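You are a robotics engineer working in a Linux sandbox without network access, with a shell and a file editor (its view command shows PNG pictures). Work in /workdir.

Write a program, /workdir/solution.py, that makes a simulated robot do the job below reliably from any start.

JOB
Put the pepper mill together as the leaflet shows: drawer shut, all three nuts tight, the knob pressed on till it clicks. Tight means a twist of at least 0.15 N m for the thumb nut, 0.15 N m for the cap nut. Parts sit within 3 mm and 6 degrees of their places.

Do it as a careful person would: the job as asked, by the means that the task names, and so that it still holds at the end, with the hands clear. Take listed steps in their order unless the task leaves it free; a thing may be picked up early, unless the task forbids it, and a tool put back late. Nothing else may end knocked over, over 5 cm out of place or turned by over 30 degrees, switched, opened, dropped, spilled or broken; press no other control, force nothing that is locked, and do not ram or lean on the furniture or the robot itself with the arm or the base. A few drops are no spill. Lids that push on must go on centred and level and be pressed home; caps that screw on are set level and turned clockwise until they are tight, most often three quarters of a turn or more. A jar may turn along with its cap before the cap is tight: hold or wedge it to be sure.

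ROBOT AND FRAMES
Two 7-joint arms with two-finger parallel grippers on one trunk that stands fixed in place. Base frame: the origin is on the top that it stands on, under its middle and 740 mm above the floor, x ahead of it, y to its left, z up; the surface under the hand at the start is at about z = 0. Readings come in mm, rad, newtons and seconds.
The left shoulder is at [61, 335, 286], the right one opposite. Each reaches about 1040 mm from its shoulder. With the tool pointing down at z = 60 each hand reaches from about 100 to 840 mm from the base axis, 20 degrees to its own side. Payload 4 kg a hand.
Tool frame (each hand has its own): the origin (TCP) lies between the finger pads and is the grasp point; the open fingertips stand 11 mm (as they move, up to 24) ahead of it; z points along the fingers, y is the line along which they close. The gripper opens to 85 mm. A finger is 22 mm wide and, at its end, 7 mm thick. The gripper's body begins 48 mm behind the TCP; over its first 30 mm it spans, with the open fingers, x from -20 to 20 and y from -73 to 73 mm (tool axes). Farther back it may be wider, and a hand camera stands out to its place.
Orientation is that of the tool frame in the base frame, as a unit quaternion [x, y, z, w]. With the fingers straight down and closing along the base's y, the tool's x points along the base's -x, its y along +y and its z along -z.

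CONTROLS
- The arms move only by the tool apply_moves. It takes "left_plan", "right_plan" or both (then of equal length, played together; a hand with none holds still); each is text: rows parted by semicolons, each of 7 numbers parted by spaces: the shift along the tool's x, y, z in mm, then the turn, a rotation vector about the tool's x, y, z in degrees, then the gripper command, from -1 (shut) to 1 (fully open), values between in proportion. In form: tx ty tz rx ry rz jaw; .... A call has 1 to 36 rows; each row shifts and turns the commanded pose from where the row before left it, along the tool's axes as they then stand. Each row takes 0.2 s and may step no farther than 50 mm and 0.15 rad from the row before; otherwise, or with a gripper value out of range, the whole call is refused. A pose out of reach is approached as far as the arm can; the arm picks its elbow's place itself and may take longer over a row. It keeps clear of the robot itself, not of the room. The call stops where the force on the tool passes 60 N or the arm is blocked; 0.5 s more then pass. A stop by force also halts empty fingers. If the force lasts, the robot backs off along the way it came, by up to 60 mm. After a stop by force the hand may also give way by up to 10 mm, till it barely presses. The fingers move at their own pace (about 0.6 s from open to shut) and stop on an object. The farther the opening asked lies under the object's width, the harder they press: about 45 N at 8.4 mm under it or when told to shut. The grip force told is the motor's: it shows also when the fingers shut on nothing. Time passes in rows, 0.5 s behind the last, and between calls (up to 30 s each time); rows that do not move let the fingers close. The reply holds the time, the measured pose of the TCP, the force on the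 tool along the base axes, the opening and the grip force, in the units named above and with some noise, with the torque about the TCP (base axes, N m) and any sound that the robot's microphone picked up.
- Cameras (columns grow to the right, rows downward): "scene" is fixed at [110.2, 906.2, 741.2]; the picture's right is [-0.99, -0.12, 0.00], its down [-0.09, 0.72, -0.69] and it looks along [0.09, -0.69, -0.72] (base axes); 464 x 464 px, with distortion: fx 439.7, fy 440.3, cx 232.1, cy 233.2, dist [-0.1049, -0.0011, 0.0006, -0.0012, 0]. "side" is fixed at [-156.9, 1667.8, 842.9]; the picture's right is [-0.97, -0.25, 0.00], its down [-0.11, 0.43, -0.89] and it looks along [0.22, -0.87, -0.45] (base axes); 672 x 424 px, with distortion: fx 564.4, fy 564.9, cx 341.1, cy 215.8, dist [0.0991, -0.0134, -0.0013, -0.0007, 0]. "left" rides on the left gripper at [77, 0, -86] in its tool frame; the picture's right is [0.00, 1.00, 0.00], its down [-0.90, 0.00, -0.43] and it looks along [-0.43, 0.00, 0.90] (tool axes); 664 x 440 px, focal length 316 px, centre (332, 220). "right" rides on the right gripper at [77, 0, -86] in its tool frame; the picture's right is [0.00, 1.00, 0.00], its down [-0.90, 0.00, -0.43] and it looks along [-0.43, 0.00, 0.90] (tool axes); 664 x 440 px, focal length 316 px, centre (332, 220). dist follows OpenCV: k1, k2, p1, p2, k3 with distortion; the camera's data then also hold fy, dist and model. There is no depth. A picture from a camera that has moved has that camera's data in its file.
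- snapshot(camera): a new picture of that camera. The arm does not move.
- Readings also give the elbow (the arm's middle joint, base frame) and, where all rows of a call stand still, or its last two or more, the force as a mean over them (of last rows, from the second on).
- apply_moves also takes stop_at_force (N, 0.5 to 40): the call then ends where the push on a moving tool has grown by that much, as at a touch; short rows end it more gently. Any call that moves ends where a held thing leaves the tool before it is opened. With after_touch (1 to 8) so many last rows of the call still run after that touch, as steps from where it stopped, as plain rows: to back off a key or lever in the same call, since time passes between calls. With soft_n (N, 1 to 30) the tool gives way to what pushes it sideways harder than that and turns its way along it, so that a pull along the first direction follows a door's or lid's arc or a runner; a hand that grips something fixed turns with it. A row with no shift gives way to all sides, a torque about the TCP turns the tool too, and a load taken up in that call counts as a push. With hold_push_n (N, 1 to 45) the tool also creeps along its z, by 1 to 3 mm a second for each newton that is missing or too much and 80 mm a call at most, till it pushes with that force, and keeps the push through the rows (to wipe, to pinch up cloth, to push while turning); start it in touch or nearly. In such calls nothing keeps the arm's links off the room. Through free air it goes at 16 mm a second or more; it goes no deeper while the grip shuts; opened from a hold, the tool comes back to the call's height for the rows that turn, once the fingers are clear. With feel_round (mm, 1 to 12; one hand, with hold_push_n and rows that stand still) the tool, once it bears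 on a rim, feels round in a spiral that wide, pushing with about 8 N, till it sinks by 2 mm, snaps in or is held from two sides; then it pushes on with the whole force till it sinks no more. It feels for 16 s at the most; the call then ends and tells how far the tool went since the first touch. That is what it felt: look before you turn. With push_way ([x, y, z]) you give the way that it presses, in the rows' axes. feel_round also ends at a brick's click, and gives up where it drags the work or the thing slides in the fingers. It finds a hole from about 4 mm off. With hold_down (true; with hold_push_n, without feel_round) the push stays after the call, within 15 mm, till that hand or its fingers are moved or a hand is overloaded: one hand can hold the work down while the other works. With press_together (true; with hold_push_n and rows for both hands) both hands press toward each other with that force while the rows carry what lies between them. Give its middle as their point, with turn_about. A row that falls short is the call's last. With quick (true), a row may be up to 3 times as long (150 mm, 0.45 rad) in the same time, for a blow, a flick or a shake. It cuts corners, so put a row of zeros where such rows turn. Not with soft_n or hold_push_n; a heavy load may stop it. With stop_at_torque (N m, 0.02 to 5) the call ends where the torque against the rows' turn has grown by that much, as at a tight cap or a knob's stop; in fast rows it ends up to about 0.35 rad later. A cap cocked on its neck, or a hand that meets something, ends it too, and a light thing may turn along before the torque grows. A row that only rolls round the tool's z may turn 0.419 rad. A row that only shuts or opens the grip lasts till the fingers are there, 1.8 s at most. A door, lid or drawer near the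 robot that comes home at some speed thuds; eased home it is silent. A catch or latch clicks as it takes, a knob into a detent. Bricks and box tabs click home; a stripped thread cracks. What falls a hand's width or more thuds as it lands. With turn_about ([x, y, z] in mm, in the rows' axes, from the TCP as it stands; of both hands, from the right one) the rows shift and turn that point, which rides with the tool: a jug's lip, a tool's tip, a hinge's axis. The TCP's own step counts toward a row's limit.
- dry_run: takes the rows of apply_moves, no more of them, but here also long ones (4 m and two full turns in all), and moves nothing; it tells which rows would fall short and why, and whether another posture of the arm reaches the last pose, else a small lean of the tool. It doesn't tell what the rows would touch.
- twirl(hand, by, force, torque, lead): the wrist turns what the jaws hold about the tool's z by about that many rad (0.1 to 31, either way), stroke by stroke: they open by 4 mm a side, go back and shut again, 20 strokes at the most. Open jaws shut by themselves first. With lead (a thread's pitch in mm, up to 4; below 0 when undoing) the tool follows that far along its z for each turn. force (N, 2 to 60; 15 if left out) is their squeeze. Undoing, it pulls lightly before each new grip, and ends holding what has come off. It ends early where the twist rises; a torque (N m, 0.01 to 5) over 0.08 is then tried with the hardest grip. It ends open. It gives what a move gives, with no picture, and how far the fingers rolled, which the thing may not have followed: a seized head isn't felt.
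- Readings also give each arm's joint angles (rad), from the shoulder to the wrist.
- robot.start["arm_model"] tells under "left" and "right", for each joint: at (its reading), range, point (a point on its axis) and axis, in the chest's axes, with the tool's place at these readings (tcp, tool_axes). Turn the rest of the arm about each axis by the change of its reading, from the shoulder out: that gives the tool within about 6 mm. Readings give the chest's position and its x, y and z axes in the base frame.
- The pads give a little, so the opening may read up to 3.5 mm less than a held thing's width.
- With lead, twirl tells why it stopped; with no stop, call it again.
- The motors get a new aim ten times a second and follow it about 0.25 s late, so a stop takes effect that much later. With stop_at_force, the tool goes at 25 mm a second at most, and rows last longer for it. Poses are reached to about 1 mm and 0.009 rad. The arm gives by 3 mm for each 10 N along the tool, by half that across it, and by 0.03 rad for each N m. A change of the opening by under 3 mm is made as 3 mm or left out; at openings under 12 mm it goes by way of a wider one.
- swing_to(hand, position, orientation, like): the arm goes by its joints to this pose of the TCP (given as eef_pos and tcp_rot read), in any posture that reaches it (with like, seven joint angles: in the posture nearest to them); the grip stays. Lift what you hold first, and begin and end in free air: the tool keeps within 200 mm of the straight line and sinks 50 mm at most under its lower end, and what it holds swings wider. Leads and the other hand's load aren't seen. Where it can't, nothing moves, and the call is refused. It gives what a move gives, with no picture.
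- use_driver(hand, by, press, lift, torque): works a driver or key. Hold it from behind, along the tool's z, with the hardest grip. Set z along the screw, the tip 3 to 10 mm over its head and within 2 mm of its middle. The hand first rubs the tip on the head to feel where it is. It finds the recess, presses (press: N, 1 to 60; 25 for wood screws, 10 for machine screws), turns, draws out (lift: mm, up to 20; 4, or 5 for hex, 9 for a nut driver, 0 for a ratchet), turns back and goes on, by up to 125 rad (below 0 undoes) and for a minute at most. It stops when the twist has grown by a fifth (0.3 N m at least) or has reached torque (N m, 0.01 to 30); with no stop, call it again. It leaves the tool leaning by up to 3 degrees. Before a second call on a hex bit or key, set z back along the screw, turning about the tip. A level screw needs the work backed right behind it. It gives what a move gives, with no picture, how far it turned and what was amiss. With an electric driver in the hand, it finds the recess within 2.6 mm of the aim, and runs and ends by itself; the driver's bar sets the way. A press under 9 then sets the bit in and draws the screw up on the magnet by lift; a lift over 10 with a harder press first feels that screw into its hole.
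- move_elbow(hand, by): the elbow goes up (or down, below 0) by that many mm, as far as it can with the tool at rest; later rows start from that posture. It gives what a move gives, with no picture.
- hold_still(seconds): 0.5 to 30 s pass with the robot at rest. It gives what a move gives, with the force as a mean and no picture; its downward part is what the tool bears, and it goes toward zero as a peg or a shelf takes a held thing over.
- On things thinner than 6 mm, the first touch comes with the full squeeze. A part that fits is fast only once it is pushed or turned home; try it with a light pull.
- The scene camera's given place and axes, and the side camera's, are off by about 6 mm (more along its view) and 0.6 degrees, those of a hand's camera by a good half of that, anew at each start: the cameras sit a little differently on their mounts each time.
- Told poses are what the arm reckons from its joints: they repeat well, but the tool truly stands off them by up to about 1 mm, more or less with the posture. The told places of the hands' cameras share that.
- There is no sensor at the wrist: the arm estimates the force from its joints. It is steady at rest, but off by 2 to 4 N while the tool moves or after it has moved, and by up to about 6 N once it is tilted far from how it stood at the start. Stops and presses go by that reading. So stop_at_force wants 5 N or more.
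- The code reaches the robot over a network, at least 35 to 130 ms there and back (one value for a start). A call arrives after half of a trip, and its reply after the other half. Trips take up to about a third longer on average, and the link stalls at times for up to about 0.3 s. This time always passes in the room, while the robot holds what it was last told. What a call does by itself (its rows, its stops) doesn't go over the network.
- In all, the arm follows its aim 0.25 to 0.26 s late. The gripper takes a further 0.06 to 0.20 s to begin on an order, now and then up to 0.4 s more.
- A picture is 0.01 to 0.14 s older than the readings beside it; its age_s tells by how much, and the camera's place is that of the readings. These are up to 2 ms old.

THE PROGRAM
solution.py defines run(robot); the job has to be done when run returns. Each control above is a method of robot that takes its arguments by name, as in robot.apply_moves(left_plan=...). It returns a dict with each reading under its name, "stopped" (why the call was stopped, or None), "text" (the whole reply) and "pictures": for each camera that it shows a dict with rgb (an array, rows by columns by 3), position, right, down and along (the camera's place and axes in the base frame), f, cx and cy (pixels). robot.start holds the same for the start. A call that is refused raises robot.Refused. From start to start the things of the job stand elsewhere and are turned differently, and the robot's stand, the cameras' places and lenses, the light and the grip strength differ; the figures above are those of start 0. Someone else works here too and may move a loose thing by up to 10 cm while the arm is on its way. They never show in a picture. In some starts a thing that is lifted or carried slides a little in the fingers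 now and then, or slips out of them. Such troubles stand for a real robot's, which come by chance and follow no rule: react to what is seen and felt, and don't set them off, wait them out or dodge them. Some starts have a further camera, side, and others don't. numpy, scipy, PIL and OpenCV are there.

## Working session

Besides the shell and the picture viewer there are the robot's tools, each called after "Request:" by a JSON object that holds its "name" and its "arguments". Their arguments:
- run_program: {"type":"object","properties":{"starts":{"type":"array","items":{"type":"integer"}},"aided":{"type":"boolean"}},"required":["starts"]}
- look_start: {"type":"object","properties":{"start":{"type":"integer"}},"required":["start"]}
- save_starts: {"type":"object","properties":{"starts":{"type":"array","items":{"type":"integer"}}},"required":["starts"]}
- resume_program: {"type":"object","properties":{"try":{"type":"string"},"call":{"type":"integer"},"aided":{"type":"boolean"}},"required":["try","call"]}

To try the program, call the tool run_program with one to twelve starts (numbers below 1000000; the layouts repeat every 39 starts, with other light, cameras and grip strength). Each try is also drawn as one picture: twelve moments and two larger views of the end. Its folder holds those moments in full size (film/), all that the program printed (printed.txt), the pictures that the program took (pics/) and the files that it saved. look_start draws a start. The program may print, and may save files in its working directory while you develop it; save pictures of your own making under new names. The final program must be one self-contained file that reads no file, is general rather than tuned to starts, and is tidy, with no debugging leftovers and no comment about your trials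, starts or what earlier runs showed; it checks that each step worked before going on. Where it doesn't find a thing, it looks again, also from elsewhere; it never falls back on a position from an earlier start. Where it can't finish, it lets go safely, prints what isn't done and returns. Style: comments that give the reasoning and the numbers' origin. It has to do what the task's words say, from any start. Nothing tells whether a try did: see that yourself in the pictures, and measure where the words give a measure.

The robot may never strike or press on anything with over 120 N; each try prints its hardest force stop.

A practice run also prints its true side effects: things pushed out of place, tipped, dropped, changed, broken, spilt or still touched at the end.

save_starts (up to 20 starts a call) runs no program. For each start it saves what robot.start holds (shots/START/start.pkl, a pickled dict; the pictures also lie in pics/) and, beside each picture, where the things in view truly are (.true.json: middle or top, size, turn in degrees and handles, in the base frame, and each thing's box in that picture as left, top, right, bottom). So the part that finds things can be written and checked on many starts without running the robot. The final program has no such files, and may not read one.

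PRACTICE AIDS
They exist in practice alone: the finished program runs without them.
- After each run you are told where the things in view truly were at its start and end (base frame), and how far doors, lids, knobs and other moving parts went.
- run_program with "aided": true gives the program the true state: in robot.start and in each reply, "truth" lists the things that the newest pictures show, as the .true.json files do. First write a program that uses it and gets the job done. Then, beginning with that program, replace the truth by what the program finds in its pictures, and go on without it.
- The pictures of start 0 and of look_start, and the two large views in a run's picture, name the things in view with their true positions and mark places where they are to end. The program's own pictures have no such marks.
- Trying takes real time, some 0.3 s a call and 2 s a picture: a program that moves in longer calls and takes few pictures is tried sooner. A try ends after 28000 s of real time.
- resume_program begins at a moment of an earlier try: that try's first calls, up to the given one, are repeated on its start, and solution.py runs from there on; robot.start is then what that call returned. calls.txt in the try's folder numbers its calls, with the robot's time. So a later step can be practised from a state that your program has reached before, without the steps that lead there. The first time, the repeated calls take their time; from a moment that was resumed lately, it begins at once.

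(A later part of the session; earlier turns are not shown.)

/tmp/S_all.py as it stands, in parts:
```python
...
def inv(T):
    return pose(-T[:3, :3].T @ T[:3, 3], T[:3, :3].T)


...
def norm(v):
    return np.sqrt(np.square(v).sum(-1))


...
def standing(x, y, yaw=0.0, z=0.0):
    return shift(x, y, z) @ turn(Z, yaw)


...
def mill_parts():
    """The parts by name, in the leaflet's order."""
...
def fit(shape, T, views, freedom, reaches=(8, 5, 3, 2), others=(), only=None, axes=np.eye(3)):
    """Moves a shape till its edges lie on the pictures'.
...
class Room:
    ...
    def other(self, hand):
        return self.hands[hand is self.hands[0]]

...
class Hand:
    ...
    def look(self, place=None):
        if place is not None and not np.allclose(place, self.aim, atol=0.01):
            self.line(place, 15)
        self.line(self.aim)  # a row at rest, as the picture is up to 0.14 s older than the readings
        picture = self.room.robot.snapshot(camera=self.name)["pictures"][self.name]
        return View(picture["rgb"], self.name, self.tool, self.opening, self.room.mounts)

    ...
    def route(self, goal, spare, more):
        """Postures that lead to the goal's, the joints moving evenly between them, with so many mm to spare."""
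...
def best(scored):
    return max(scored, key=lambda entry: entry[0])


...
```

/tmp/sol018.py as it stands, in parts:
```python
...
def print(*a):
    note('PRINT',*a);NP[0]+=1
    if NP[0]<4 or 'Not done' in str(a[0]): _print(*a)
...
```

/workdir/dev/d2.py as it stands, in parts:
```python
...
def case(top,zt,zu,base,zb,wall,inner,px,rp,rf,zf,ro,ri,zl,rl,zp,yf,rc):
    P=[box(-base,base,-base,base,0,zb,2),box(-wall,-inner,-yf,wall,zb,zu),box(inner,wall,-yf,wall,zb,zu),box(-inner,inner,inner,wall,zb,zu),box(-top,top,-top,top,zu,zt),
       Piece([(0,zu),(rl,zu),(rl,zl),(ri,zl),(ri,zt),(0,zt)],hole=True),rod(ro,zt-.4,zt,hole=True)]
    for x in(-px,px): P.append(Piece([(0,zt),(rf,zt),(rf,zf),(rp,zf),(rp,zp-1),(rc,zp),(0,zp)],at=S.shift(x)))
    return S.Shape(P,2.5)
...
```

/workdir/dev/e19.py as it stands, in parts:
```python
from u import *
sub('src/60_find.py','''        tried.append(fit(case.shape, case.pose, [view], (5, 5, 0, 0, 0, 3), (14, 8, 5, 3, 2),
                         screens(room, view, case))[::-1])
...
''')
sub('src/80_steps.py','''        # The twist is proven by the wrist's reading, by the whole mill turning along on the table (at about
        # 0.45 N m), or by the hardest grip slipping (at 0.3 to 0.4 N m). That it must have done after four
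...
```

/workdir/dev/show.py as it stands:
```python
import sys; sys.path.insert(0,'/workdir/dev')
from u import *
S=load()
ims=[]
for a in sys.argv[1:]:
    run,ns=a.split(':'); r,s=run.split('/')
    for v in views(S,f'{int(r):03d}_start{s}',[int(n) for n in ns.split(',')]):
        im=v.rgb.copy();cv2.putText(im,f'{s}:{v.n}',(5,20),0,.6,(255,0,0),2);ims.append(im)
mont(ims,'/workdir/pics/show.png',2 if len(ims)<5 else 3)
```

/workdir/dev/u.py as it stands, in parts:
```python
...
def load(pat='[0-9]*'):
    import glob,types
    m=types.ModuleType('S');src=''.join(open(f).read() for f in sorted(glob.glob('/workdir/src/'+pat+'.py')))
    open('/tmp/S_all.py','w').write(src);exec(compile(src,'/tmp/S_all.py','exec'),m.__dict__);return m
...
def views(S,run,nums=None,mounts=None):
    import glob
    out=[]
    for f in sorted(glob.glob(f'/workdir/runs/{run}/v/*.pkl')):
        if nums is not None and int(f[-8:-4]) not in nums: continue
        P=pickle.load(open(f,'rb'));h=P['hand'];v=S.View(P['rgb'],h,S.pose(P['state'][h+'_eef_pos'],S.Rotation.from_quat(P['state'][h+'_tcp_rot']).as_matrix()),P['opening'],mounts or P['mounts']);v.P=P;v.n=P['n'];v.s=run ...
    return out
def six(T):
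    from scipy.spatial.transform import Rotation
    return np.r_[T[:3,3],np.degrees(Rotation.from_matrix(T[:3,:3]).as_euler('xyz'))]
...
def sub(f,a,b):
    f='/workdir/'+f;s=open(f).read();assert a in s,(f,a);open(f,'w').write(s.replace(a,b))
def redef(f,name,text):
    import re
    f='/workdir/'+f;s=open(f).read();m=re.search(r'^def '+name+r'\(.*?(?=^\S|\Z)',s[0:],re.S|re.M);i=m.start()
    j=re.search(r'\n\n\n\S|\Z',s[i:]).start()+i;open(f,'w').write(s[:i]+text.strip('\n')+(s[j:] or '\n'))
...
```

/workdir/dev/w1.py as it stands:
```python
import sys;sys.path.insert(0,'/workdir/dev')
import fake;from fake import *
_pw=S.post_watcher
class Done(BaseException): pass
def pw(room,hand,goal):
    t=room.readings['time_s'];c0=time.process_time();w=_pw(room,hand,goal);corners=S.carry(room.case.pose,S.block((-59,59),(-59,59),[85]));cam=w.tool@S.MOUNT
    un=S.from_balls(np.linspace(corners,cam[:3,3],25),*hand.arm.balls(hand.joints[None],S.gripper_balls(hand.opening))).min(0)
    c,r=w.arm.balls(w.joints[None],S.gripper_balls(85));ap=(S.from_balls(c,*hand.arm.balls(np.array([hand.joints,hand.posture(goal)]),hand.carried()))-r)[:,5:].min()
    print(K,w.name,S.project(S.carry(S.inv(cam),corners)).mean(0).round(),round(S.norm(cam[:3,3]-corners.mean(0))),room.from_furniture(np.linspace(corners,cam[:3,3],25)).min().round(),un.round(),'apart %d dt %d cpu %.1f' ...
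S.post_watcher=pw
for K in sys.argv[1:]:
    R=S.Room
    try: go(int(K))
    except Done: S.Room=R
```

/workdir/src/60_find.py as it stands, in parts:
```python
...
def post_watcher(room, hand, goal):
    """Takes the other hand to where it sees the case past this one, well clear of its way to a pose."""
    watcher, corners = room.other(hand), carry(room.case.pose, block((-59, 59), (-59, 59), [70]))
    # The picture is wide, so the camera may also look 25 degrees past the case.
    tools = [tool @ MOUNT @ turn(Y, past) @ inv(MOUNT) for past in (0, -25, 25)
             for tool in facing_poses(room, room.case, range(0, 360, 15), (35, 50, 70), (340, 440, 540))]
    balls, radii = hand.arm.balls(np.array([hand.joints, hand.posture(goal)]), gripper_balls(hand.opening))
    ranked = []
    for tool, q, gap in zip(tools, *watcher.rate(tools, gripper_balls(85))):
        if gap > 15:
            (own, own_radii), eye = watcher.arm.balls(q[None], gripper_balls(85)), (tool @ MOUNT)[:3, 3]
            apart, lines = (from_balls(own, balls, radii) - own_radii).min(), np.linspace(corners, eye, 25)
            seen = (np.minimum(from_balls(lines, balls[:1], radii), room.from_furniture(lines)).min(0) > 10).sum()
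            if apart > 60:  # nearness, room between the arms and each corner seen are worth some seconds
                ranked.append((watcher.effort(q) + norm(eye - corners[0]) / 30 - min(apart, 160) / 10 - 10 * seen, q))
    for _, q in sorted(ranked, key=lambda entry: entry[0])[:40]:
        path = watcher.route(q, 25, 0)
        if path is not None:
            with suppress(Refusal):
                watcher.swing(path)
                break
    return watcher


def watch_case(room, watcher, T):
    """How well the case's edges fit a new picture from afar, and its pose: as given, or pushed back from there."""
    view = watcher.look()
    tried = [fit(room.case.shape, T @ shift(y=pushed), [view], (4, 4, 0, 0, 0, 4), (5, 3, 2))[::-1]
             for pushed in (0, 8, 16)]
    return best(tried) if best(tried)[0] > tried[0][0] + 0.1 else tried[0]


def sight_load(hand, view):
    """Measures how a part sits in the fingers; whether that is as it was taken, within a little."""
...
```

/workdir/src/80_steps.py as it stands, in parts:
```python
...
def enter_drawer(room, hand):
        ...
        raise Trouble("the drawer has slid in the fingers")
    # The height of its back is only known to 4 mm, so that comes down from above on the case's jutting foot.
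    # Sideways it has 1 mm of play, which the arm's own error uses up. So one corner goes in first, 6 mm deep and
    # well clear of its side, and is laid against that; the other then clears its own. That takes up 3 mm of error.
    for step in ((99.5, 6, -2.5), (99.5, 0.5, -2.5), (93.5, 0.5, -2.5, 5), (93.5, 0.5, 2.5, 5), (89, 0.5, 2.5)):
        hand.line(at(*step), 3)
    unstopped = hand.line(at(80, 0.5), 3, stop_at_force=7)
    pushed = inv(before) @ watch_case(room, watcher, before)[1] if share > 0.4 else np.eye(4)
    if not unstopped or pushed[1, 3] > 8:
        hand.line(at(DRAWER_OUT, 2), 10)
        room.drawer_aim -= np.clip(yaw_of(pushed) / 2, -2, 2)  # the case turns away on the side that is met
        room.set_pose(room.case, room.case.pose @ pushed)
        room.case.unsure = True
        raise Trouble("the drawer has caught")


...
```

```bash
cd /workdir && cp /tmp/final_a.py solution.py; for d in runs/024_start*; do echo "== $d"; sed -n '/===== slide_drawer/,$p' $d/log.txt | awk "/^[0-9]/{n=\$1} /INJECT|PRINT|BAD front|# front|WATCH|fitted|REFUSED/{print n, \$0} /stop_at_force': 7/{f=1} f&&/# case/{print n, \$0; f=0}" | sed 's/case \[.*\] moved/moved/; s/ *# / /; s/PRINT slide_drawer: //; s/front \[.*\]/front/' | cut -c1-110; done
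```

```text
== runs/024_start135
112 WATCH [0.59, 0.36, 0.29] [-2.02, -2.38, 0.07] [-2.6, 1.5, -0.5] aim 0.0
122 WATCH [0.56, 0.38, 0.31] [-0.03, 0.05, -0.02] [-2.5, 1.5, -0.5] aim 0.0
126 INJECT -5
132 moved [-0.43, 0.36, -0.21] [0.1, -0.3, -0.5] 
138 WATCH [0.66, 0.37, 0.3] [-0.9, -2.15, 0.26] [-2.0, 0.8, -0.5] aim -5
148 WATCH [0.36, 0.56, 0.31] [0.22, 8.37, -5.72] [-2.7, 1.9, -0.5] aim -5
149 the drawer has caught
164 front -1
209 moved [0.73, -0.28, 0.02] [0.1, -0.4, -0.5] 
216 WATCH [0.76, 0.49, 0.41] [-2.44, -2.52, -0.05] [-0.2, 3.1, -0.5] aim -3.0
226 WATCH [0.75, 0.75, 0.42] [-0.52, 1.65, -1.46] [-0.6, 3.4, -0.5] aim -3.0
235 moved [-0.27, 2.4, -1.51] [0.1, -0.8, -0.5] 
235 fitted drawer 0.79 [-0.12, -1.61, 0.0, -0.0, -0.0, -0.0] true off [-0.7, 2.8, 0.2] 0
246 fitted drawer 0.89 [-0.17, -0.68, 0.0, -0.0, -0.0, -0.0] true off [0.4, 1.1, 0.2] 0
246 PRINT time cap
== runs/024_start183
106 WATCH [0.75, 0.52, 0.38] [-0.32, -1.43, -0.24] [-0.0, 1.1, -0.5] aim 0.0
116 WATCH [0.78, 0.53, 0.43] [0.01, -0.16, 0.2] [1.1, 1.2, -0.5] aim 0.0
120 INJECT -5
126 moved [0.13, 0.12, 0.07] [-0.4, 0.3, -0.5] 
132 WATCH [0.74, 0.52, 0.38] [-0.15, -1.21, -0.06] [0.5, 1.0, -0.5] aim -5
142 WATCH [0.46, 0.72, 0.44] [0.91, 8.82, -6.25] [-0.3, 1.4, -0.5] aim -5
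143 the drawer has caught
158 front 0
173 moved [0.32, -0.92, 0.2] [-1.1, 0.8, -0.3] 
179 WATCH [0.71, 0.47, 0.34] [-0.37, -1.61, -0.29] [0.4, 1.5, -0.3] aim -3.0
189 WATCH [0.71, 0.48, 0.39] [-0.0, -0.13, 0.06] [0.5, 1.6, -0.3] aim -3.0
198 moved [-1.79, 2.17, -0.45] [-0.7, -1.0, -0.3] 
198 fitted drawer 0.89 [-0.44, -0.33, 0.0, 0.0, -0.0, -0.0] true off [1.6, 0.8, 0.0] 0
198 PRINT time cap
== runs/024_start19
117 WATCH [0.75, 0.39, 0.31] [-2.13, -0.7, -0.59] [-1.6, 1.4, -0.5] aim 0.0
127 WATCH [0.73, 0.45, 0.31] [0.19, 0.18, 0.41] [-1.3, 1.3, -0.5] aim 0.0
131 INJECT 5
137 moved [0.01, 0.4, 0.24] [0.6, 0.4, -0.5] 
143 WATCH [0.73, 0.46, 0.31] [-1.81, -0.45, -0.58] [-0.9, 1.5, -0.5] aim 5
153 WATCH [0.4, 0.42, 0.44] [-0.64, 3.36, -1.08] [-5.7, -1.9, -0.5] aim 5
162 moved [0.0, 0.0, 0.0] [-38.4, -58.6, -0.5] 
162 the case is not where it was
170 fitted drawer 0.27 None true off [-41.8, -65.4, -3.8] 6
173 fitted drawer 0.49 None true off [-41.4, -65.7, -3.8] 6
177 fitted drawer 0.48 None true off [-41.9, -65.3, -3.8] 6
178 the drawer does not sit as it should
187 BAD front -180
218 BAD front -171
218 the case is not where it was
226 front 1
307 WATCH [0.8, 0.8, 0.41] [0.07, 0.14, -0.3] [-0.4, 1.1, -0.5] aim 5
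317 WATCH [0.44, 0.79, 0.79] [-0.6, 9.12, 5.46] [-0.4, 1.0, -0.5] aim 5
318 the drawer has caught
334 front 0
349 moved [-0.12, -0.68, -0.22] [0.2, 0.8, -0.5] 
354 PRINT time cap
== runs/024_start24
95 WATCH [0.77, 0.45, 0.43] [0.34, -0.22, -0.68] [1.2, -1.1, -0.5] aim 0.0
105 WATCH [0.77, 0.77, 0.42] [0.3, 0.09, 0.44] [1.5, -1.0, -0.5] aim 0.0
109 INJECT -5
115 moved [0.57, 0.35, 0.59] [1.5, -0.6, -0.5] 
121 WATCH [0.79, 0.46, 0.43] [-0.57, -0.17, -0.75] [0.9, -0.7, -0.5] aim -5
131 WATCH [0.77, 0.5, 0.42] [-0.1, 0.03, -0.04] [0.8, -0.7, -0.5] aim -5
140 moved [-2.92, 1.24, -1.66] [-0.5, 0.6, -0.5] 
140 fitted drawer 0.79 [-0.09, -0.57, 0.0, -0.0, -0.0, -0.0] true off [-0.4, -0.8, 0.2] 0
140 PRINT time cap
== runs/024_start28
71 WATCH [0.85, 0.42, 0.38] [-1.89, -0.74, -0.23] [1.5, 0.5, -0.5] aim 0.0
81 WATCH [0.85, 0.56, 0.37] [0.43, 0.11, 0.47] [1.1, 0.4, -0.5] aim 0.0
85 INJECT -5
91 moved [0.05, -0.13, 0.25] [-0.3, -0.4, -0.5] 
97 WATCH [0.85, 0.45, 0.34] [-2.29, -0.53, 0.01] [1.8, 0.5, -0.5] aim -5
107 WATCH [0.42, 0.87, 0.47] [0.41, 8.9, -6.54] [1.9, 0.7, -0.5] aim -5
108 the drawer has caught
123 front 0
139 moved [0.22, -0.23, 0.15] [-0.2, -0.3, -0.4] 
145 WATCH [0.85, 0.46, 0.42] [-0.69, -2.42, -0.19] [0.3, 2.2, -0.4] aim -3.0
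155 WATCH [0.86, 0.52, 0.43] [-0.15, -0.09, -0.12] [0.5, 2.3, -0.4] aim -3.0
164 moved [-1.07, 0.75, -1.0] [-0.1, -1.0, -0.4] 
164 fitted drawer 0.97 [-0.42, -0.51, -0.0, 0.0, -0.0, -0.0] true off [0.0, 1.1, 0.1] 0
164 PRINT time cap
== runs/024_start56
115 WATCH [0.87, 0.49, 0.33] [0.01, -0.76, 0.32] [-0.6, -0.3, -0.5] aim 0.0
125 WATCH [0.86, 0.5, 0.34] [0.0, 0.02, 0.06] [-0.6, -0.3, -0.5] aim 0.0
129 INJECT -5
135 moved [-0.34, 0.11, 0.0] [-0.9, 0.6, -0.5] 
141 WATCH [0.82, 0.81, 0.43] [0.48, -0.94, 0.16] [-0.5, -0.4, -0.5] aim -5
151 WATCH [0.53, 0.75, 0.59] [-0.4, 8.95, -6.33] [-0.7, 0.5, -0.5] aim -5
152 the drawer has caught
168 front -1
183 moved [-0.65, -1.14, 0.0] [-1.1, 1.2, -0.5] 
190 WATCH [0.83, 0.44, 0.44] [1.92, -1.11, 0.22] [0.5, -0.4, -0.5] aim -3.0
200 WATCH [0.55, 0.84, 0.82] [-0.66, 8.07, -5.87] [0.8, -0.4, -0.5] aim -3.0
201 the drawer has caught
213 REFUSED swing_to [215.0, -115.0, 189.0] it found no way there; nothing moved
213 REFUSED swing_to [215.0, -115.0, 189.0] it found no way there; nothing moved
214 REFUSED swing_to [215.0, -115.0, 189.0] it found no way there; nothing moved
215 REFUSED swing_to [215.0, -115.0, 189.0] it found no way there; nothing moved
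216 REFUSED swing_to [215.0, -115.0, 189.0] it found no way there; nothing moved
217 front -1
217 no clear way for the left hand
221 front 0
237 moved [-0.3, -0.93, -0.07] [-0.7, 1.2, -0.5] 
243 WATCH [0.78, 0.39, 0.28] [0.9, -0.27, 0.31] [0.0, 0.6, -0.5] aim -1.0
253 WATCH [0.79, 0.42, 0.32] [-0.1, 0.04, -0.03] [-0.1, 0.7, -0.5] aim -1.0
262 moved [0.05, 1.79, -0.53] [-0.0, 1.9, -0.5] 
262 fitted drawer 0.93 [-0.26, -0.96, -0.0, 0.0, -0.0, -0.0] true off [-0.5, -2.4, 0.2] 0
262 PRINT time cap
== runs/024_start6
128 WATCH [0.79, 0.79, 0.46] [0.14, 0.51, -0.22] [-0.4, 0.4, -0.5] aim 0.0
138 WATCH [0.78, 0.79, 0.46] [0.46, 0.09, 0.18] [0.0, 0.5, -0.5] aim 0.0
142 INJECT 5
148 moved [0.37, -0.22, 0.15] [-0.2, -0.3, -0.5] 
154 WATCH [0.81, 0.81, 0.45] [-0.74, 1.4, -0.28] [-1.0, 1.0, -0.5] aim 5
164 WATCH [0.52, 0.79, 0.8] [-0.61, 8.47, 5.96] [-0.8, 0.5, -0.5] aim 5
165 the drawer has caught
181 front 0
204 moved [0.14, -0.11, -0.03] [0.0, -0.7, -0.4] 
210 WATCH [0.79, 0.79, 0.42] [0.11, 0.84, -0.11] [0.0, 0.2, -0.4] aim 3.0
220 WATCH [0.8, 0.8, 0.47] [1.02, 0.17, 0.94] [0.0, 0.5, -0.4] aim 3.0
229 moved [1.24, 1.19, 1.15] [0.1, 0.7, -0.4] 
229 fitted drawer 0.71 [0.41, -0.22, 0.0, -0.0, 0.0, 0.0] true off [0.7, -1.1, 0.0] 0
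229 PRINT time cap
== runs/024_start90
126 WATCH [0.87, 0.86, 0.48] [-1.99, 0.94, -0.05] [-0.4, 1.8, -0.5] aim 0.0
136 WATCH [0.83, 0.59, 0.47] [1.4, -0.42, 0.36] [-0.6, 0.7, -0.5] aim 0.0
140 INJECT 5
147 moved [0.37, 0.07, 0.14] [-0.0, -0.3, -0.5] 
154 WATCH [0.38, 0.38, 0.33] [0.71, 2.19, -0.66] [1.8, 1.1, -0.5] aim 5
171 moved [0.0, 0.0, 0.0] [-21.0, -67.3, -0.5] 
171 the case is not where it was
215 fitted drawer 0.39 None true off [-24.9, -73.8, -3.8] 6
218 fitted drawer 0.53 [0.12, -55.7, 0.0, 0.0, 0.0, 0.0] true off [-24.5, -73.0, -3.8] 6
222 the fingers met something on their way to the drawer's knob
227 fitted drawer 0.36 None true off [-16.8, -19.6, -3.8] 6
230 fitted drawer 0.38 None true off [-16.2, -19.0, -3.8] 6
234 fitted drawer 0.59 [-0.19, 0.25, -0.0, -0.0, -0.0, -0.0] true off [-16.7, -18.9, -3.8] 6
238 the fingers met something on their way to the drawer's knob
243 fitted drawer 0.39 None true off [-16.5, -19.7, -3.8] 6
246 fitted drawer 0.54 [0.14, 1.59, 0.0, 0.0, 0.0, 0.0] true off [-16.3, -20.0, -3.8] 6
250 the fingers met something on their way to the drawer's knob
255 fitted drawer 0.43 None true off [-16.4, -21.3, -3.8] 6
258 fitted drawer 0.51 [-0.14, -3.25, -0.0, 0.0, -0.0, -0.0] true off [-15.4, -21.1, -3.8] 6
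262 the fingers met something on their way to the drawer's knob
267 fitted drawer 0.41 None true off [-15.3, -17.8, -3.8] 6
270 fitted drawer 0.44 None true off [-15.1, -17.8, -3.8] 6
274 fitted drawer 0.57 [-0.08, 2.14, 0.0, 0.0, -0.0, -0.0] true off [-15.7, -17.5, -3.8] 6
278 the fingers met something on their way to the drawer's knob
283 fitted drawer 0.49 None true off [-15.6, -20.1, -3.8] 6
286 fitted drawer 0.54 [0.22, -2.9, -0.0, -0.0, 0.0, 0.0] true off [-15.1, -19.8, -3.8] 6
290 the fingers met something on their way to the drawer's knob
295 fitted drawer 0.38 None true off [-15.5, -18.2, -2.8] 7
298 fitted drawer 0.49 None true off [-15.0, -18.0, -2.8] 7
302 fitted drawer 0.48 None true off [-15.6, -17.4, -2.8] 7
303 the drawer does not sit as it should
335 PRINT time cap
```

```bash
cd /workdir && python3 dev/show.py 024/90:126,154 024/19:143,153; sed -n '/^147 /,/^156 /p' runs/024_start90/log.txt | cut -c1-150; sed -n '/^119 /,/^127 /p' runs/024_start90/log.txt | cut -c1-150; sed -n 140,175p src/20_view.py
```

```text
147 snap left
   # load drawer True 0.78 0.77 [0.1, 0.05, -0.03] [-0.02, 0.01, 0.06] before [1.7, 1.5, -1.0] 1 after [1.6, 1.4, -1.0]
   # case [0.89, 0.89] moved [0.37, 0.07, 0.14] [-0.0, -0.3, -0.5] 
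148 290s swing l [345.5, -129.3, 300.2] yaw-126.0 tilt2.9 F[0.8, -0.1, -0.7] Tz-0.14 w17.6 q3=-0.01 q7=1.15 
149 292s swing l [222.4, -300.6, 121.6] yaw-126.0 tilt3.0 F[0.3, 0.5, -1.1] Tz-0.03 w17.6 q3=0.01 q7=0.86 
150 293s apply l [222.4, -300.4, 53.8] yaw-126.0 tilt2.9 F[0.9, -0.8, -0.3] Tz-0.07 w17.6 q3=-0.00 q7=0.85 
151 301s swing r [133.1, -544.2, 361.8] yaw3.0 tilt26.2 F[1.2, 1.5, -0.9] Tz0.08 w85.2 q3=0.11 q7=1.36 
152 306s swing r [89.5, -465.2, 249.8] yaw36.4 tilt71.7 F[1.4, 2.2, -0.7] Tz-0.01 w85.2 q3=-0.03 q7=2.74 
153 306s apply r [89.5, -465.5, 249.7] yaw36.2 tilt71.7 F[1.5, 2.3, -0.8] Tz0.01 w85.2 q3=-0.03 q7=2.74 
154 snap right
   # WATCH [0.38, 0.38, 0.33] [0.71, 2.19, -0.66] [1.8, 1.1, -0.5] aim 5
155 308s apply l [222.5, -300.3, 53.8] yaw-126.0 tilt2.9 F[0.9, -0.8, -0.1] Tz-0.09 w17.6 q3=-0.00 q7=0.85 
156 snap left
119 snap left
   # load drawer True 0.85 0.9 [0.13, 0.04, 0.97] [-1.08, -0.07, -0.1] before [0.6, 0.9, 0.6] 1 after [0.7, 1.1, -0.3]
   # case [0.9, 0.9] moved [0.12, -0.73, -0.07] [0.6, -0.1, -0.5] 
120 242s swing r [154.5, -494.5, 560.0] yaw-40.2 tilt20.1 F[0.3, 2.2, 0.8] Tz-0.09 w85.2 q3=-0.01 q7=0.36 
121 244s swing l [342.7, -123.3, 300.5] yaw-125.9 tilt0.3 F[-0.3, -0.8, -0.2] Tz-0.07 w17.6 q3=-0.03 q7=1.18 
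122 246s swing l [218.1, -297.0, 122.6] yaw-125.7 tilt1.0 F[0.5, 0.8, -0.5] Tz-0.12 w17.6 q3=-0.01 q7=0.86 
123 247s apply l [217.4, -296.8, 53.7] yaw-125.7 tilt1.0 F[0.5, 0.8, -0.8] Tz-0.02 w17.6 q3=-0.01 q7=0.85 
124 254s swing r [375.7, -391.8, 413.7] yaw-101.9 tilt33.1 F[0.4, 2.0, -0.1] Tz0.01 w85.2 q3=-0.05 q7=-1.04 
125 255s apply r [375.7, -391.9, 413.9] yaw-101.9 tilt33.0 F[0.4, 2.0, 0.0] Tz0.01 w85.2 q3=-0.05 q7=-1.04 
126 snap right
   # WATCH [0.87, 0.86, 0.48] [-1.99, 0.94, -0.05] [-0.4, 1.8, -0.5] aim 0.0
127 256s apply l [217.5, -296.9, 54.2] yaw-125.7 tilt1.0 F[0.5, 0.9, -1.0] Tz-0.03 w17.6 q3=-0.01 q7=0.85 
    freedom: how far it is expected to be off along and about the axes (mm, degrees).
    Returns the pose and the share of its edges that were found within a pixel.
    """
    stiff = 1 / np.square(np.r_[freedom[:3], np.radians(freedom[3:])] + 1e-5)
    gone, share = np.zeros(6), 0.0
    for reach in reaches:
        outlines = [o for o in (Outline(shape, T, v, others, only) for v in views) if len(o.points) > 5]
        if not outlines:
            return T, 0.0
        for _ in range(2):
            miss, weight, slope, _ = (np.concatenate(c) for c in zip(*(o.match(T, reach) for o in outlines)))
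            share = float(np.mean(weight * (np.abs(miss) < 1.0)))
            to_own = np.kron(np.eye(2), T[:3, :3].T @ axes)
            step = robust_step(miss, weight, slope @ to_own, stiff, gone, reach)
            T, gone = T @ nudge(to_own @ step), gone + step
    return T, share


def fit_mount(shape, T, views, reaches=(10, 6, 4, 3, 2, 2)):
    """Fits a shape's pose and the camera's seat on the hand together, from views all round it."""
    hand, mounts = views[0].hand, views[0].mounts
    # The shape stands flat on the table; the camera is off by some 4 mm and 0.4 degrees.
    stiff = 1 / np.square([50, 50, 0.05, 0.001, 0.001, 1, 4, 4, 4, 0.007, 0.007, 0.007])
    first = T
    for reach in reaches:
        outlines = [o for o in (Outline(shape, T, v) for v in views) if len(o.points) > 5]
        for _ in range(2):
            found = [o.match(T, reach) for o in outlines]
            miss, weight, by_pose, by_mount = (np.concatenate(c) for c in zip(*found))
            gone = np.r_[step_of(inv(first) @ T), step_of(inv(MOUNT) @ mounts[hand])]
            step = robust_step(miss, weight, np.c_[by_pose, by_mount], stiff, gone, reach)
            T, mounts[hand] = T @ nudge(step[:6]), mounts[hand] @ nudge(step[6:])
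    return T, [float(np.mean(w * (np.abs(m) < 1.0))) for m, w, _, _ in found]
```

View /workdir/pics/show.png

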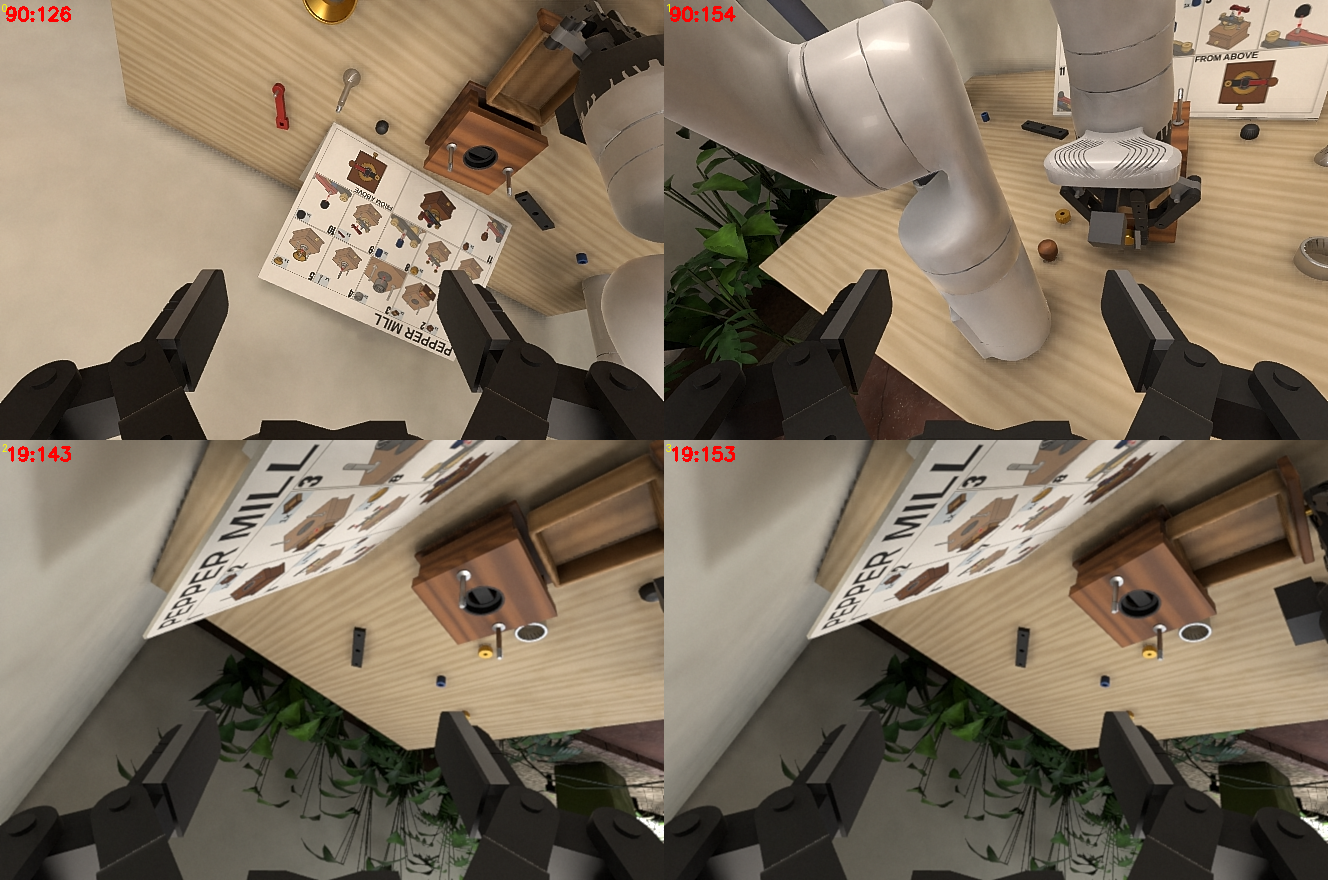

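```bash
cd /workdir/dev && python3 - <<'EOF'
from u import *
redef('src/60_find.py','watch_case','''
def watch_case(room, watcher, T):
    """How well the case's edges fit a new picture from afar, and its pose: as given, or pushed back from there."""
    view = watcher.look()
    # Pushed by 16 mm at one side of its opening, it turns about the other.
    tried = [fit(room.case.shape, T @ standing(0, *push), [view], (4, 4, 0, 0, 0, 4), (5, 3, 2))[::-1]
             for push in ((0, 0), (8, 0), (16, 0), (8, 6), (8, -6))]
    return best(tried) if best(tried)[0] > tried[0][0] + 0.1 else tried[0]
''')
sub('src/60_find.py','''            if apart > 60:  # nearness, room between the arms and each corner seen are worth some seconds
''','''            if apart > 45 and seen > 1:  # nearness, room between the arms and each corner are worth some seconds
''')
sub('src/60_find.py','watcher.route(q, 25, 0)','watcher.route(q, 20, 0)')
sub('src/80_steps.py','pushed[1, 3] > 8:','pushed[1, 3] > 4.5:')
EOF
cat > w2.py <<'EOF'
from u import *
import re,glob,types
S=load();room=types.SimpleNamespace(case=S.mill_parts()['case'])
for d in sorted(glob.glob('/workdir/runs/024_start*')):
    L=open(d+'/log.txt').read().split('\n');ns=[int(L[i-1].split()[0]) for i,l in enumerate(L) if 'WATCH' in l]
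    V={v.n:v for v in views(S,d.split('/')[-1],ns)}
    for a,b in zip(ns,ns[1:]):
        if b-a!=10: continue
        s,T=S.watch_case(room,types.SimpleNamespace(look=lambda:V[a]),V[a].P['parts']['case'][0]);s2,T2=S.watch_case(room,types.SimpleNamespace(look=lambda:V[b]),T)
        tr=[[t for t in V[n].P['truth'] if t['name']=='mill case'][0] for n in (a,b)]
        print(d[-8:],a,round(s,2),round(s2,2),six(S.inv(T)@T2)[[0,1,5]],'true',round(S.norm(np.array(tr[1]['centre'])-tr[0]['centre']),1),tr[1]['yaw']-tr[0]['yaw'])
EOF
python3 w2.py; (python3 w1.py $(seq 0 19) & python3 w1.py $(seq 20 38); wait) 2>&1 | sort -n
```

```text
start135 112 0.59 0.56 [-0.03  0.05 -0.02] true 0.0 0.0
start135 138 0.66 0.6 [ 0.3   8.6  -6.19] true 9.2 -6.0
start135 216 0.76 0.75 [-0.52  1.65 -1.46] true 2.2 -1.0
start183 106 0.75 0.78 [ 0.01 -0.16  0.2 ] true 1.0 0.0
start183 132 0.74 0.72 [ 0.91  8.82 -6.25] true 8.5 -6.0
start183 179 0.71 0.71 [-0.   -0.13  0.06] true 0.0 0.0
_start19 117 0.75 0.73 [0.19 0.18 0.41] true 0.0 0.0
_start19 143 0.73 0.69 [-0.76  8.59  5.87] true 9.2 6.0
_start19 307 0.8 0.79 [-0.6   9.12  5.46] true 8.9 6.0
_start24 95 0.77 0.77 [0.3  0.09 0.44] true 0.0 1.0
_start24 121 0.79 0.77 [-0.1   0.03 -0.04] true 0.0 -1.0
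_start28 71 0.85 0.85 [0.43 0.11 0.47] true 0.0 1.0
_start28 97 0.85 0.87 [ 0.41  8.9  -6.54] true 9.1 -7.0
_start28 145 0.85 0.86 [-0.15 -0.09 -0.12] true 0.0 0.0
_start56 115 0.87 0.86 [0.   0.02 0.06] true 0.0 0.0
_start56 141 0.82 0.75 [-0.4   8.95 -6.33] true 8.1 -6.0
_start56 190 0.83 0.84 [-0.66  8.07 -5.87] true 8.1 -6.0
_start56 243 0.78 0.79 [-0.1   0.04 -0.03] true 0.0 0.0
4_start6 128 0.79 0.78 [0.46 0.09 0.18] true 0.0 0.0
4_start6 154 0.81 0.8 [-0.61  8.47  5.96] true 9.1 6.0
4_start6 210 0.79 0.8 [1.02 0.17 0.94] true 1.0 1.0
_start90 126 0.87 0.83 [ 1.4  -0.42  0.36] true 1.0 0.0
0 right [479. 167.] 511 81.0 [ 78. 138.  23.  83.] apart 154 dt 7 cpu 1.1
1 left [335. 178.] 412 81.0 [ 69. 149. 105. 189.] apart 157 dt 13 cpu 1.9
2 right [179. 167.] 511 23.0 [ 77. 135.  21.  80.] apart 156 dt 1 cpu 1.5
3 left [487. 185.] 318 81.0 [106. 212. 106. 212.] apart 174 dt 3 cpu 1.4
4 left [175. 184.] 318 98.0 [106. 212. 106. 212.] apart 170 dt 8 cpu 1.7
5 right [336. 186.] 314 110.0 [ 89. 174. 106. 203.] apart 95 dt 3 cpu 1.5
6 right [491. 181.] 312 67.0 [ 59. 121.  97. 158.] apart 73 dt 3 cpu 1.3
7 right [489. 103.] 307 75.0 [106. 212. 106. 212.] apart 184 dt 4 cpu 1.0
8 right [491. 183.] 316 97.0 [106. 210. 106. 212.] apart 147 dt 6 cpu 0.9
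9 right [488. 103.] 307 87.0 [106. 212. 106. 212.] apart 189 dt 3 cpu 1.1
10 right [481. 110.] 303 79.0 [ 69. 131. 101. 158.] apart 85 dt 3 cpu 1.5
11 left [487. 185.] 318 121.0 [106. 212. 106. 212.] apart 174 dt 3 cpu 1.0
12 right [486. 172.] 411 101.0 [ 21.  73.  74. 122.] apart 92 dt 3 cpu 1.8
13 right [175. 184.] 318 106.0 [106. 212. 106. 212.] apart 170 dt 4 cpu 0.9
14 left [487. 173.] 412 93.0 [ 68. 147. 104. 187.] apart 167 dt 3 cpu 1.0
15 right [486. 172.] 411 73.0 [ 25.  80.  77. 128.] apart 98 dt 3 cpu 1.8
16 left [171. 173.] 305 111.0 [106. 212. 102. 199.] apart 91 dt 6 cpu 1.3
17 right [490. 181.] 312 61.0 [ 51. 108.  92. 144.] apart 62 dt 3 cpu 1.8
18 left [327. 186.] 313 108.0 [106. 186.  77. 151.] apart 77 dt 3 cpu 2.0
19 right [487. 165.] 402 66.0 [ 69. 142. 102. 179.] apart 84 dt 3 cpu 1.4
20 left [170. 106.] 304 119.0 [ 97. 189. 106. 208.] apart 158 dt 4 cpu 1.2
21 right [481.  98.] 314 117.0 [ 93. 180. 106. 207.] apart 153 dt 4 cpu 1.9
22 left [174. 184.] 317 72.0 [106. 212. 106. 212.] apart 159 dt 5 cpu 1.1
23 left [176. 173.] 412 130.0 [104. 187.  68. 147.] apart 167 dt 4 cpu 2.0
24 right [486. 172.] 411 81.0 [ 30.  86.  80. 134.] apart 104 dt 3 cpu 2.3
25 right [481.  99.] 314 60.0 [ 84. 163. 106. 195.] apart 137 dt 4 cpu 1.0
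26 right [183. 183.] 315 143.0 [101. 198. 106. 212.] apart 124 dt 3 cpu 1.7
27 right [333. 133.] 396 107.0 [106. 212. 105. 210.] apart 163 dt 3 cpu 1.2
28 left [486. 117.] 401 83.0 [ 77. 108.  26.  72.] apart 98 dt 4 cpu 1.0
29 right [481.  99.] 313 45.0 [ 69. 137. 104. 174.] apart 113 dt 5 cpu 1.0
30 left [179. 123.] 396 68.0 [106. 211. 106. 212.] apart 171 dt 3 cpu 0.9
31 right [490. 181.] 312 73.0 [ 44.  98.  86. 134.] apart 53 dt 3 cpu 0.9
32 left [485. 185.] 318 108.0 [106. 212. 106. 212.] apart 173 dt 3 cpu 1.8
33 left [177. 172.] 411 94.0 [ 92. 158.  46. 112.] apart 133 dt 4 cpu 1.7
34 right [482. 105.] 306 79.0 [106. 211. 106. 212.] apart 179 dt 3 cpu 1.0
35 right [491. 181.] 312 123.0 [ 58. 118.  96. 155.] apart 71 dt 3 cpu 1.0
36 left [336. 110.] 313 82.0 [106. 187.  78. 153.] apart 126 dt 5 cpu 1.9
37 left [176. 117.] 402 94.0 [ 57. 118.  95. 156.] apart 157 dt 4 cpu 1.5
38 right [481. 107.] 305 142.0 [101. 198. 106. 211.] apart 166 dt 3 cpu 1.9
```

```bash
cd /workdir && awk 'length>120' src/*.py | head; ls src; wc -l src/*.py; diff <(cat src/*.py) /tmp/final_a.py | head -300
```

```text
00_head.py
10_shape.py
15_parts.py
20_view.py
30_arm.py
40_hand.py
50_spot.py
60_find.py
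70_handle.py
80_steps.py
90_run.py
    91 src/00_head.py
   140 src/10_shape.py
   134 src/15_parts.py
   172 src/20_view.py
   141 src/30_arm.py
   326 src/40_hand.py
   230 src/50_spot.py
   370 src/60_find.py
   230 src/70_handle.py
   487 src/80_steps.py
    44 src/90_run.py
  2365 total
709d708
<         self.drawer_aim = 0.0  # mm to the side at which the drawer is aimed, once it has caught on the other
1318,1328d1316
< def facing_poses(room, part, bearings, slopes, distances):
<     """Poses of a tool in which its camera has a free sight of a part."""
<     point, tools = carry(part.pose, part.shape.bulk), []
<     for bearing, slope, far, facing in itertools.product(bearings, slopes, distances, (-1, 1)):
<         way = carry(turn(Z, bearing) @ turn(Y, -slope), X)
<         line = np.linspace(point + 10 * way, point + far * way, 12)
<         if min(room.from_furniture(line).min(), *(from_part(line, p).min() for p in room.resting([part]))) > 8:
<             tools.append(looking_from(line[-1], bearing + 90 + 90 * facing, facing * (90 - slope)))
<     return tools
< 
< 
1331c1319,1326
<     options, costs = facing_poses(room, part, bearings, (42, 55), [170 + part.shape.radius]), []
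---
>     point, options = carry(part.pose, part.shape.bulk), []
>     for bearing, slope, facing in itertools.product(bearings, (42, 55), (-1, 1)):
>         way = carry(turn(Z, bearing) @ turn(Y, -slope), X)
>         eye = point + way * (170 + part.shape.radius)
>         line = np.linspace(point + 10 * way, eye, 12)
>         if min(room.from_furniture(line).min(), *(from_part(line, p).min() for p in room.resting([part]))) > 8:
>             options.append(looking_from(eye, bearing + 90 + 90 * facing, facing * (90 - slope)))
>     costs = []
1451,1483d1445
< def post_watcher(room, hand, goal):
<     """Takes the other hand to where it sees the case past this one, well clear of its way to a pose."""
<     watcher, corners = room.other(hand), carry(room.case.pose, block((-59, 59), (-59, 59), [70]))
<     # The picture is wide, so the camera may also look 25 degrees past the case.
<     tools = [tool @ MOUNT @ turn(Y, past) @ inv(MOUNT) for past in (0, -25, 25)
<              for tool in facing_poses(room, room.case, range(0, 360, 15), (35, 50, 70), (340, 440, 540))]
<     balls, radii = hand.arm.balls(np.array([hand.joints, hand.posture(goal)]), gripper_balls(hand.opening))
<     ranked = []
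<     for tool, q, gap in zip(tools, *watcher.rate(tools, gripper_balls(85))):
<         if gap > 15:
<             (own, own_radii), eye = watcher.arm.balls(q[None], gripper_balls(85)), (tool @ MOUNT)[:3, 3]
<             apart, lines = (from_balls(own, balls, radii) - own_radii).min(), np.linspace(corners, eye, 25)
<             seen = (np.minimum(from_balls(lines, balls[:1], radii), room.from_furniture(lines)).min(0) > 10).sum()
<             if apart > 45 and seen > 1:  # nearness, room between the arms and each corner are worth some seconds
<                 ranked.append((watcher.effort(q) + norm(eye - corners[0]) / 30 - min(apart, 160) / 10 - 10 * seen, q))
<     for _, q in sorted(ranked, key=lambda entry: entry[0])[:40]:
<         path = watcher.route(q, 20, 0)
<         if path is not None:
<             with suppress(Refusal):
<                 watcher.swing(path)
<                 break
<     return watcher
< 
< 
< def watch_case(room, watcher, T):
<     """How well the case's edges fit a new picture from afar, and its pose: as given, or pushed back from there."""
<     view = watcher.look()
<     # Pushed by 16 mm at one side of its opening, it turns about the other.
<     tried = [fit(room.case.shape, T @ standing(0, *push), [view], (4, 4, 0, 0, 0, 4), (5, 3, 2))[::-1]
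<              for push in ((0, 0), (8, 0), (16, 0), (8, 6), (8, -6))]
<     return best(tried) if best(tried)[0] > tried[0][0] + 0.1 else tried[0]
< 
< 
1994,2024d1955
< def enter_drawer(room, hand):
<     """Brings the drawer's back 16 mm into the case; it meets the opening at 96 mm from home."""
<     def at(out, up, aside=0.0, askew=0.0):
<         back = shift(y=hand.load.shape.high[1])
<         turned_about_back = back @ turn(Z, askew) @ inv(back)
<         return drawer_at(room, out, up) @ shift(room.drawer_aim + aside) @ turned_about_back @ inv(hand.held)
< 
<     hand.go(at(-DRAWER_OUT, 132))  # from before the case its camera sees too little of it
<     sight_work(room, hand)
<     hand.go(at(DRAWER_OUT, 75))
<     hand.line(at(DRAWER_OUT, 6), 15)
<     # The case gives way at 3 to 5 N, which the force's reading doesn't tell from its own error. So it is watched.
<     watcher = post_watcher(room, hand, at(0, 0))
<     share, before = watch_case(room, watcher, room.case.pose)
<     if not sight_load(hand, hand.look()):
<         raise Trouble("the drawer has slid in the fingers")
<     # The height of its back is only known to 4 mm, so that comes down from above on the case's jutting foot.
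<     # Sideways it has 1 mm of play, which the arm's own error uses up. So one corner goes in first, 6 mm deep and
<     # well clear of its side, and is laid against that; the other then clears its own. That takes up 3 mm of error.
<     for step in ((99.5, 6, -2.5), (99.5, 0.5, -2.5), (93.5, 0.5, -2.5, 5), (93.5, 0.5, 2.5, 5), (89, 0.5, 2.5)):
<         hand.line(at(*step), 3)
<     unstopped = hand.line(at(80, 0.5), 3, stop_at_force=7)
<     pushed = inv(before) @ watch_case(room, watcher, before)[1] if share > 0.4 else np.eye(4)
<     if not unstopped or pushed[1, 3] > 4.5:
<         hand.line(at(DRAWER_OUT, 2), 10)
<         room.drawer_aim -= np.clip(yaw_of(pushed) / 2, -2, 2)  # the case turns away on the side that is met
<         room.set_pose(room.case, room.case.pose @ pushed)
<         room.case.unsure = True
<         raise Trouble("the drawer has caught")
< 
< 
2028,2031d1958
<         # Lying against the case, as after a miss, it hides which end of that is the open one.
<         if from_part(carry(drawer.pose, drawer.shape.sparse), room.case).min() < 10:
<             room.case.unsure = True
<             restage(room, drawer)
2034,2036c1961,1982
<         enter_drawer(room, hand)
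<         for out, pace in ((14, 6), (-1, 2)):
<             hand.line(drawer_at(room, out, 0) @ shift(room.drawer_aim) @ inv(hand.held), pace)
---
> 
>         def at(out, up):
>             return drawer_at(room, out, up) @ inv(hand.held)
> 
>         hand.go(at(-DRAWER_OUT, 132))  # from before the case its camera sees too little of it
>         sight_work(room, hand)
>         hand.go(at(DRAWER_OUT, 75))
>         if not sight_load(hand, hand.look(at(DRAWER_OUT, 8))):
>             raise Trouble("the drawer has slid in the fingers")
>         # The case's foot stands out by 3 mm, so a back end that still hangs low comes down on it from above.
>         hand.line(at(DRAWER_OUT - 4.5, 8))
>         free = hand.reading("ft_force")
>         # The opening is 7 mm higher than the drawer's body, but its front only just passes under the top.
>         hand.line(at(DRAWER_OUT - 4.5, 3), 2)
>         unstopped = hand.line(at(80, 3), 3, stop_at_force=7)
>         # The case gives way at 4 to 5 N, too little for a stop; the reading's own error is mostly under 3.
>         if not unstopped or (free - hand.reading("ft_force")) @ room.case.pose[:3, 1] > 3.3 + 0.3 * room.misses:
>             hand.line(at(DRAWER_OUT, 3), 10)
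>             room.case.unsure = True
>             raise Trouble("the drawer has caught")
>         hand.line(at(14, 0.3), 6)
>         hand.line(at(-1, 0), 2)
```

```bash
cd /workdir && timeout 550 python3 dev/fake.py 5 9 31 2>&1 | tail -30
```

```text
5 err 1.6 t1423 calls 517 snaps 116 cpu 28 wall (14, 174) hoppL drawR drawL ringR shafR hoppL bridL30 bridR thumL thumR spacR15 spacR shafL shafL shafL cranR cap L knobR30 knobL
9 err 1.6 t1318 calls 459 snaps 106 cpu 19 wall (22, 113) bridL drawL drawL ringR shafR hoppR bridL thumL thumL spacL shafR shafR cranL cap R15 cap R knobR
31 err 1.6 t1500 calls 560 snaps 123 cpu 44 wall (27, 427) drawR caseL drawR drawL ringR15 ringL shafL hoppL bridL thumL thumL spacR shafL shafL cranR30 cranL cap R15 cap L cranL knobL knobL
```

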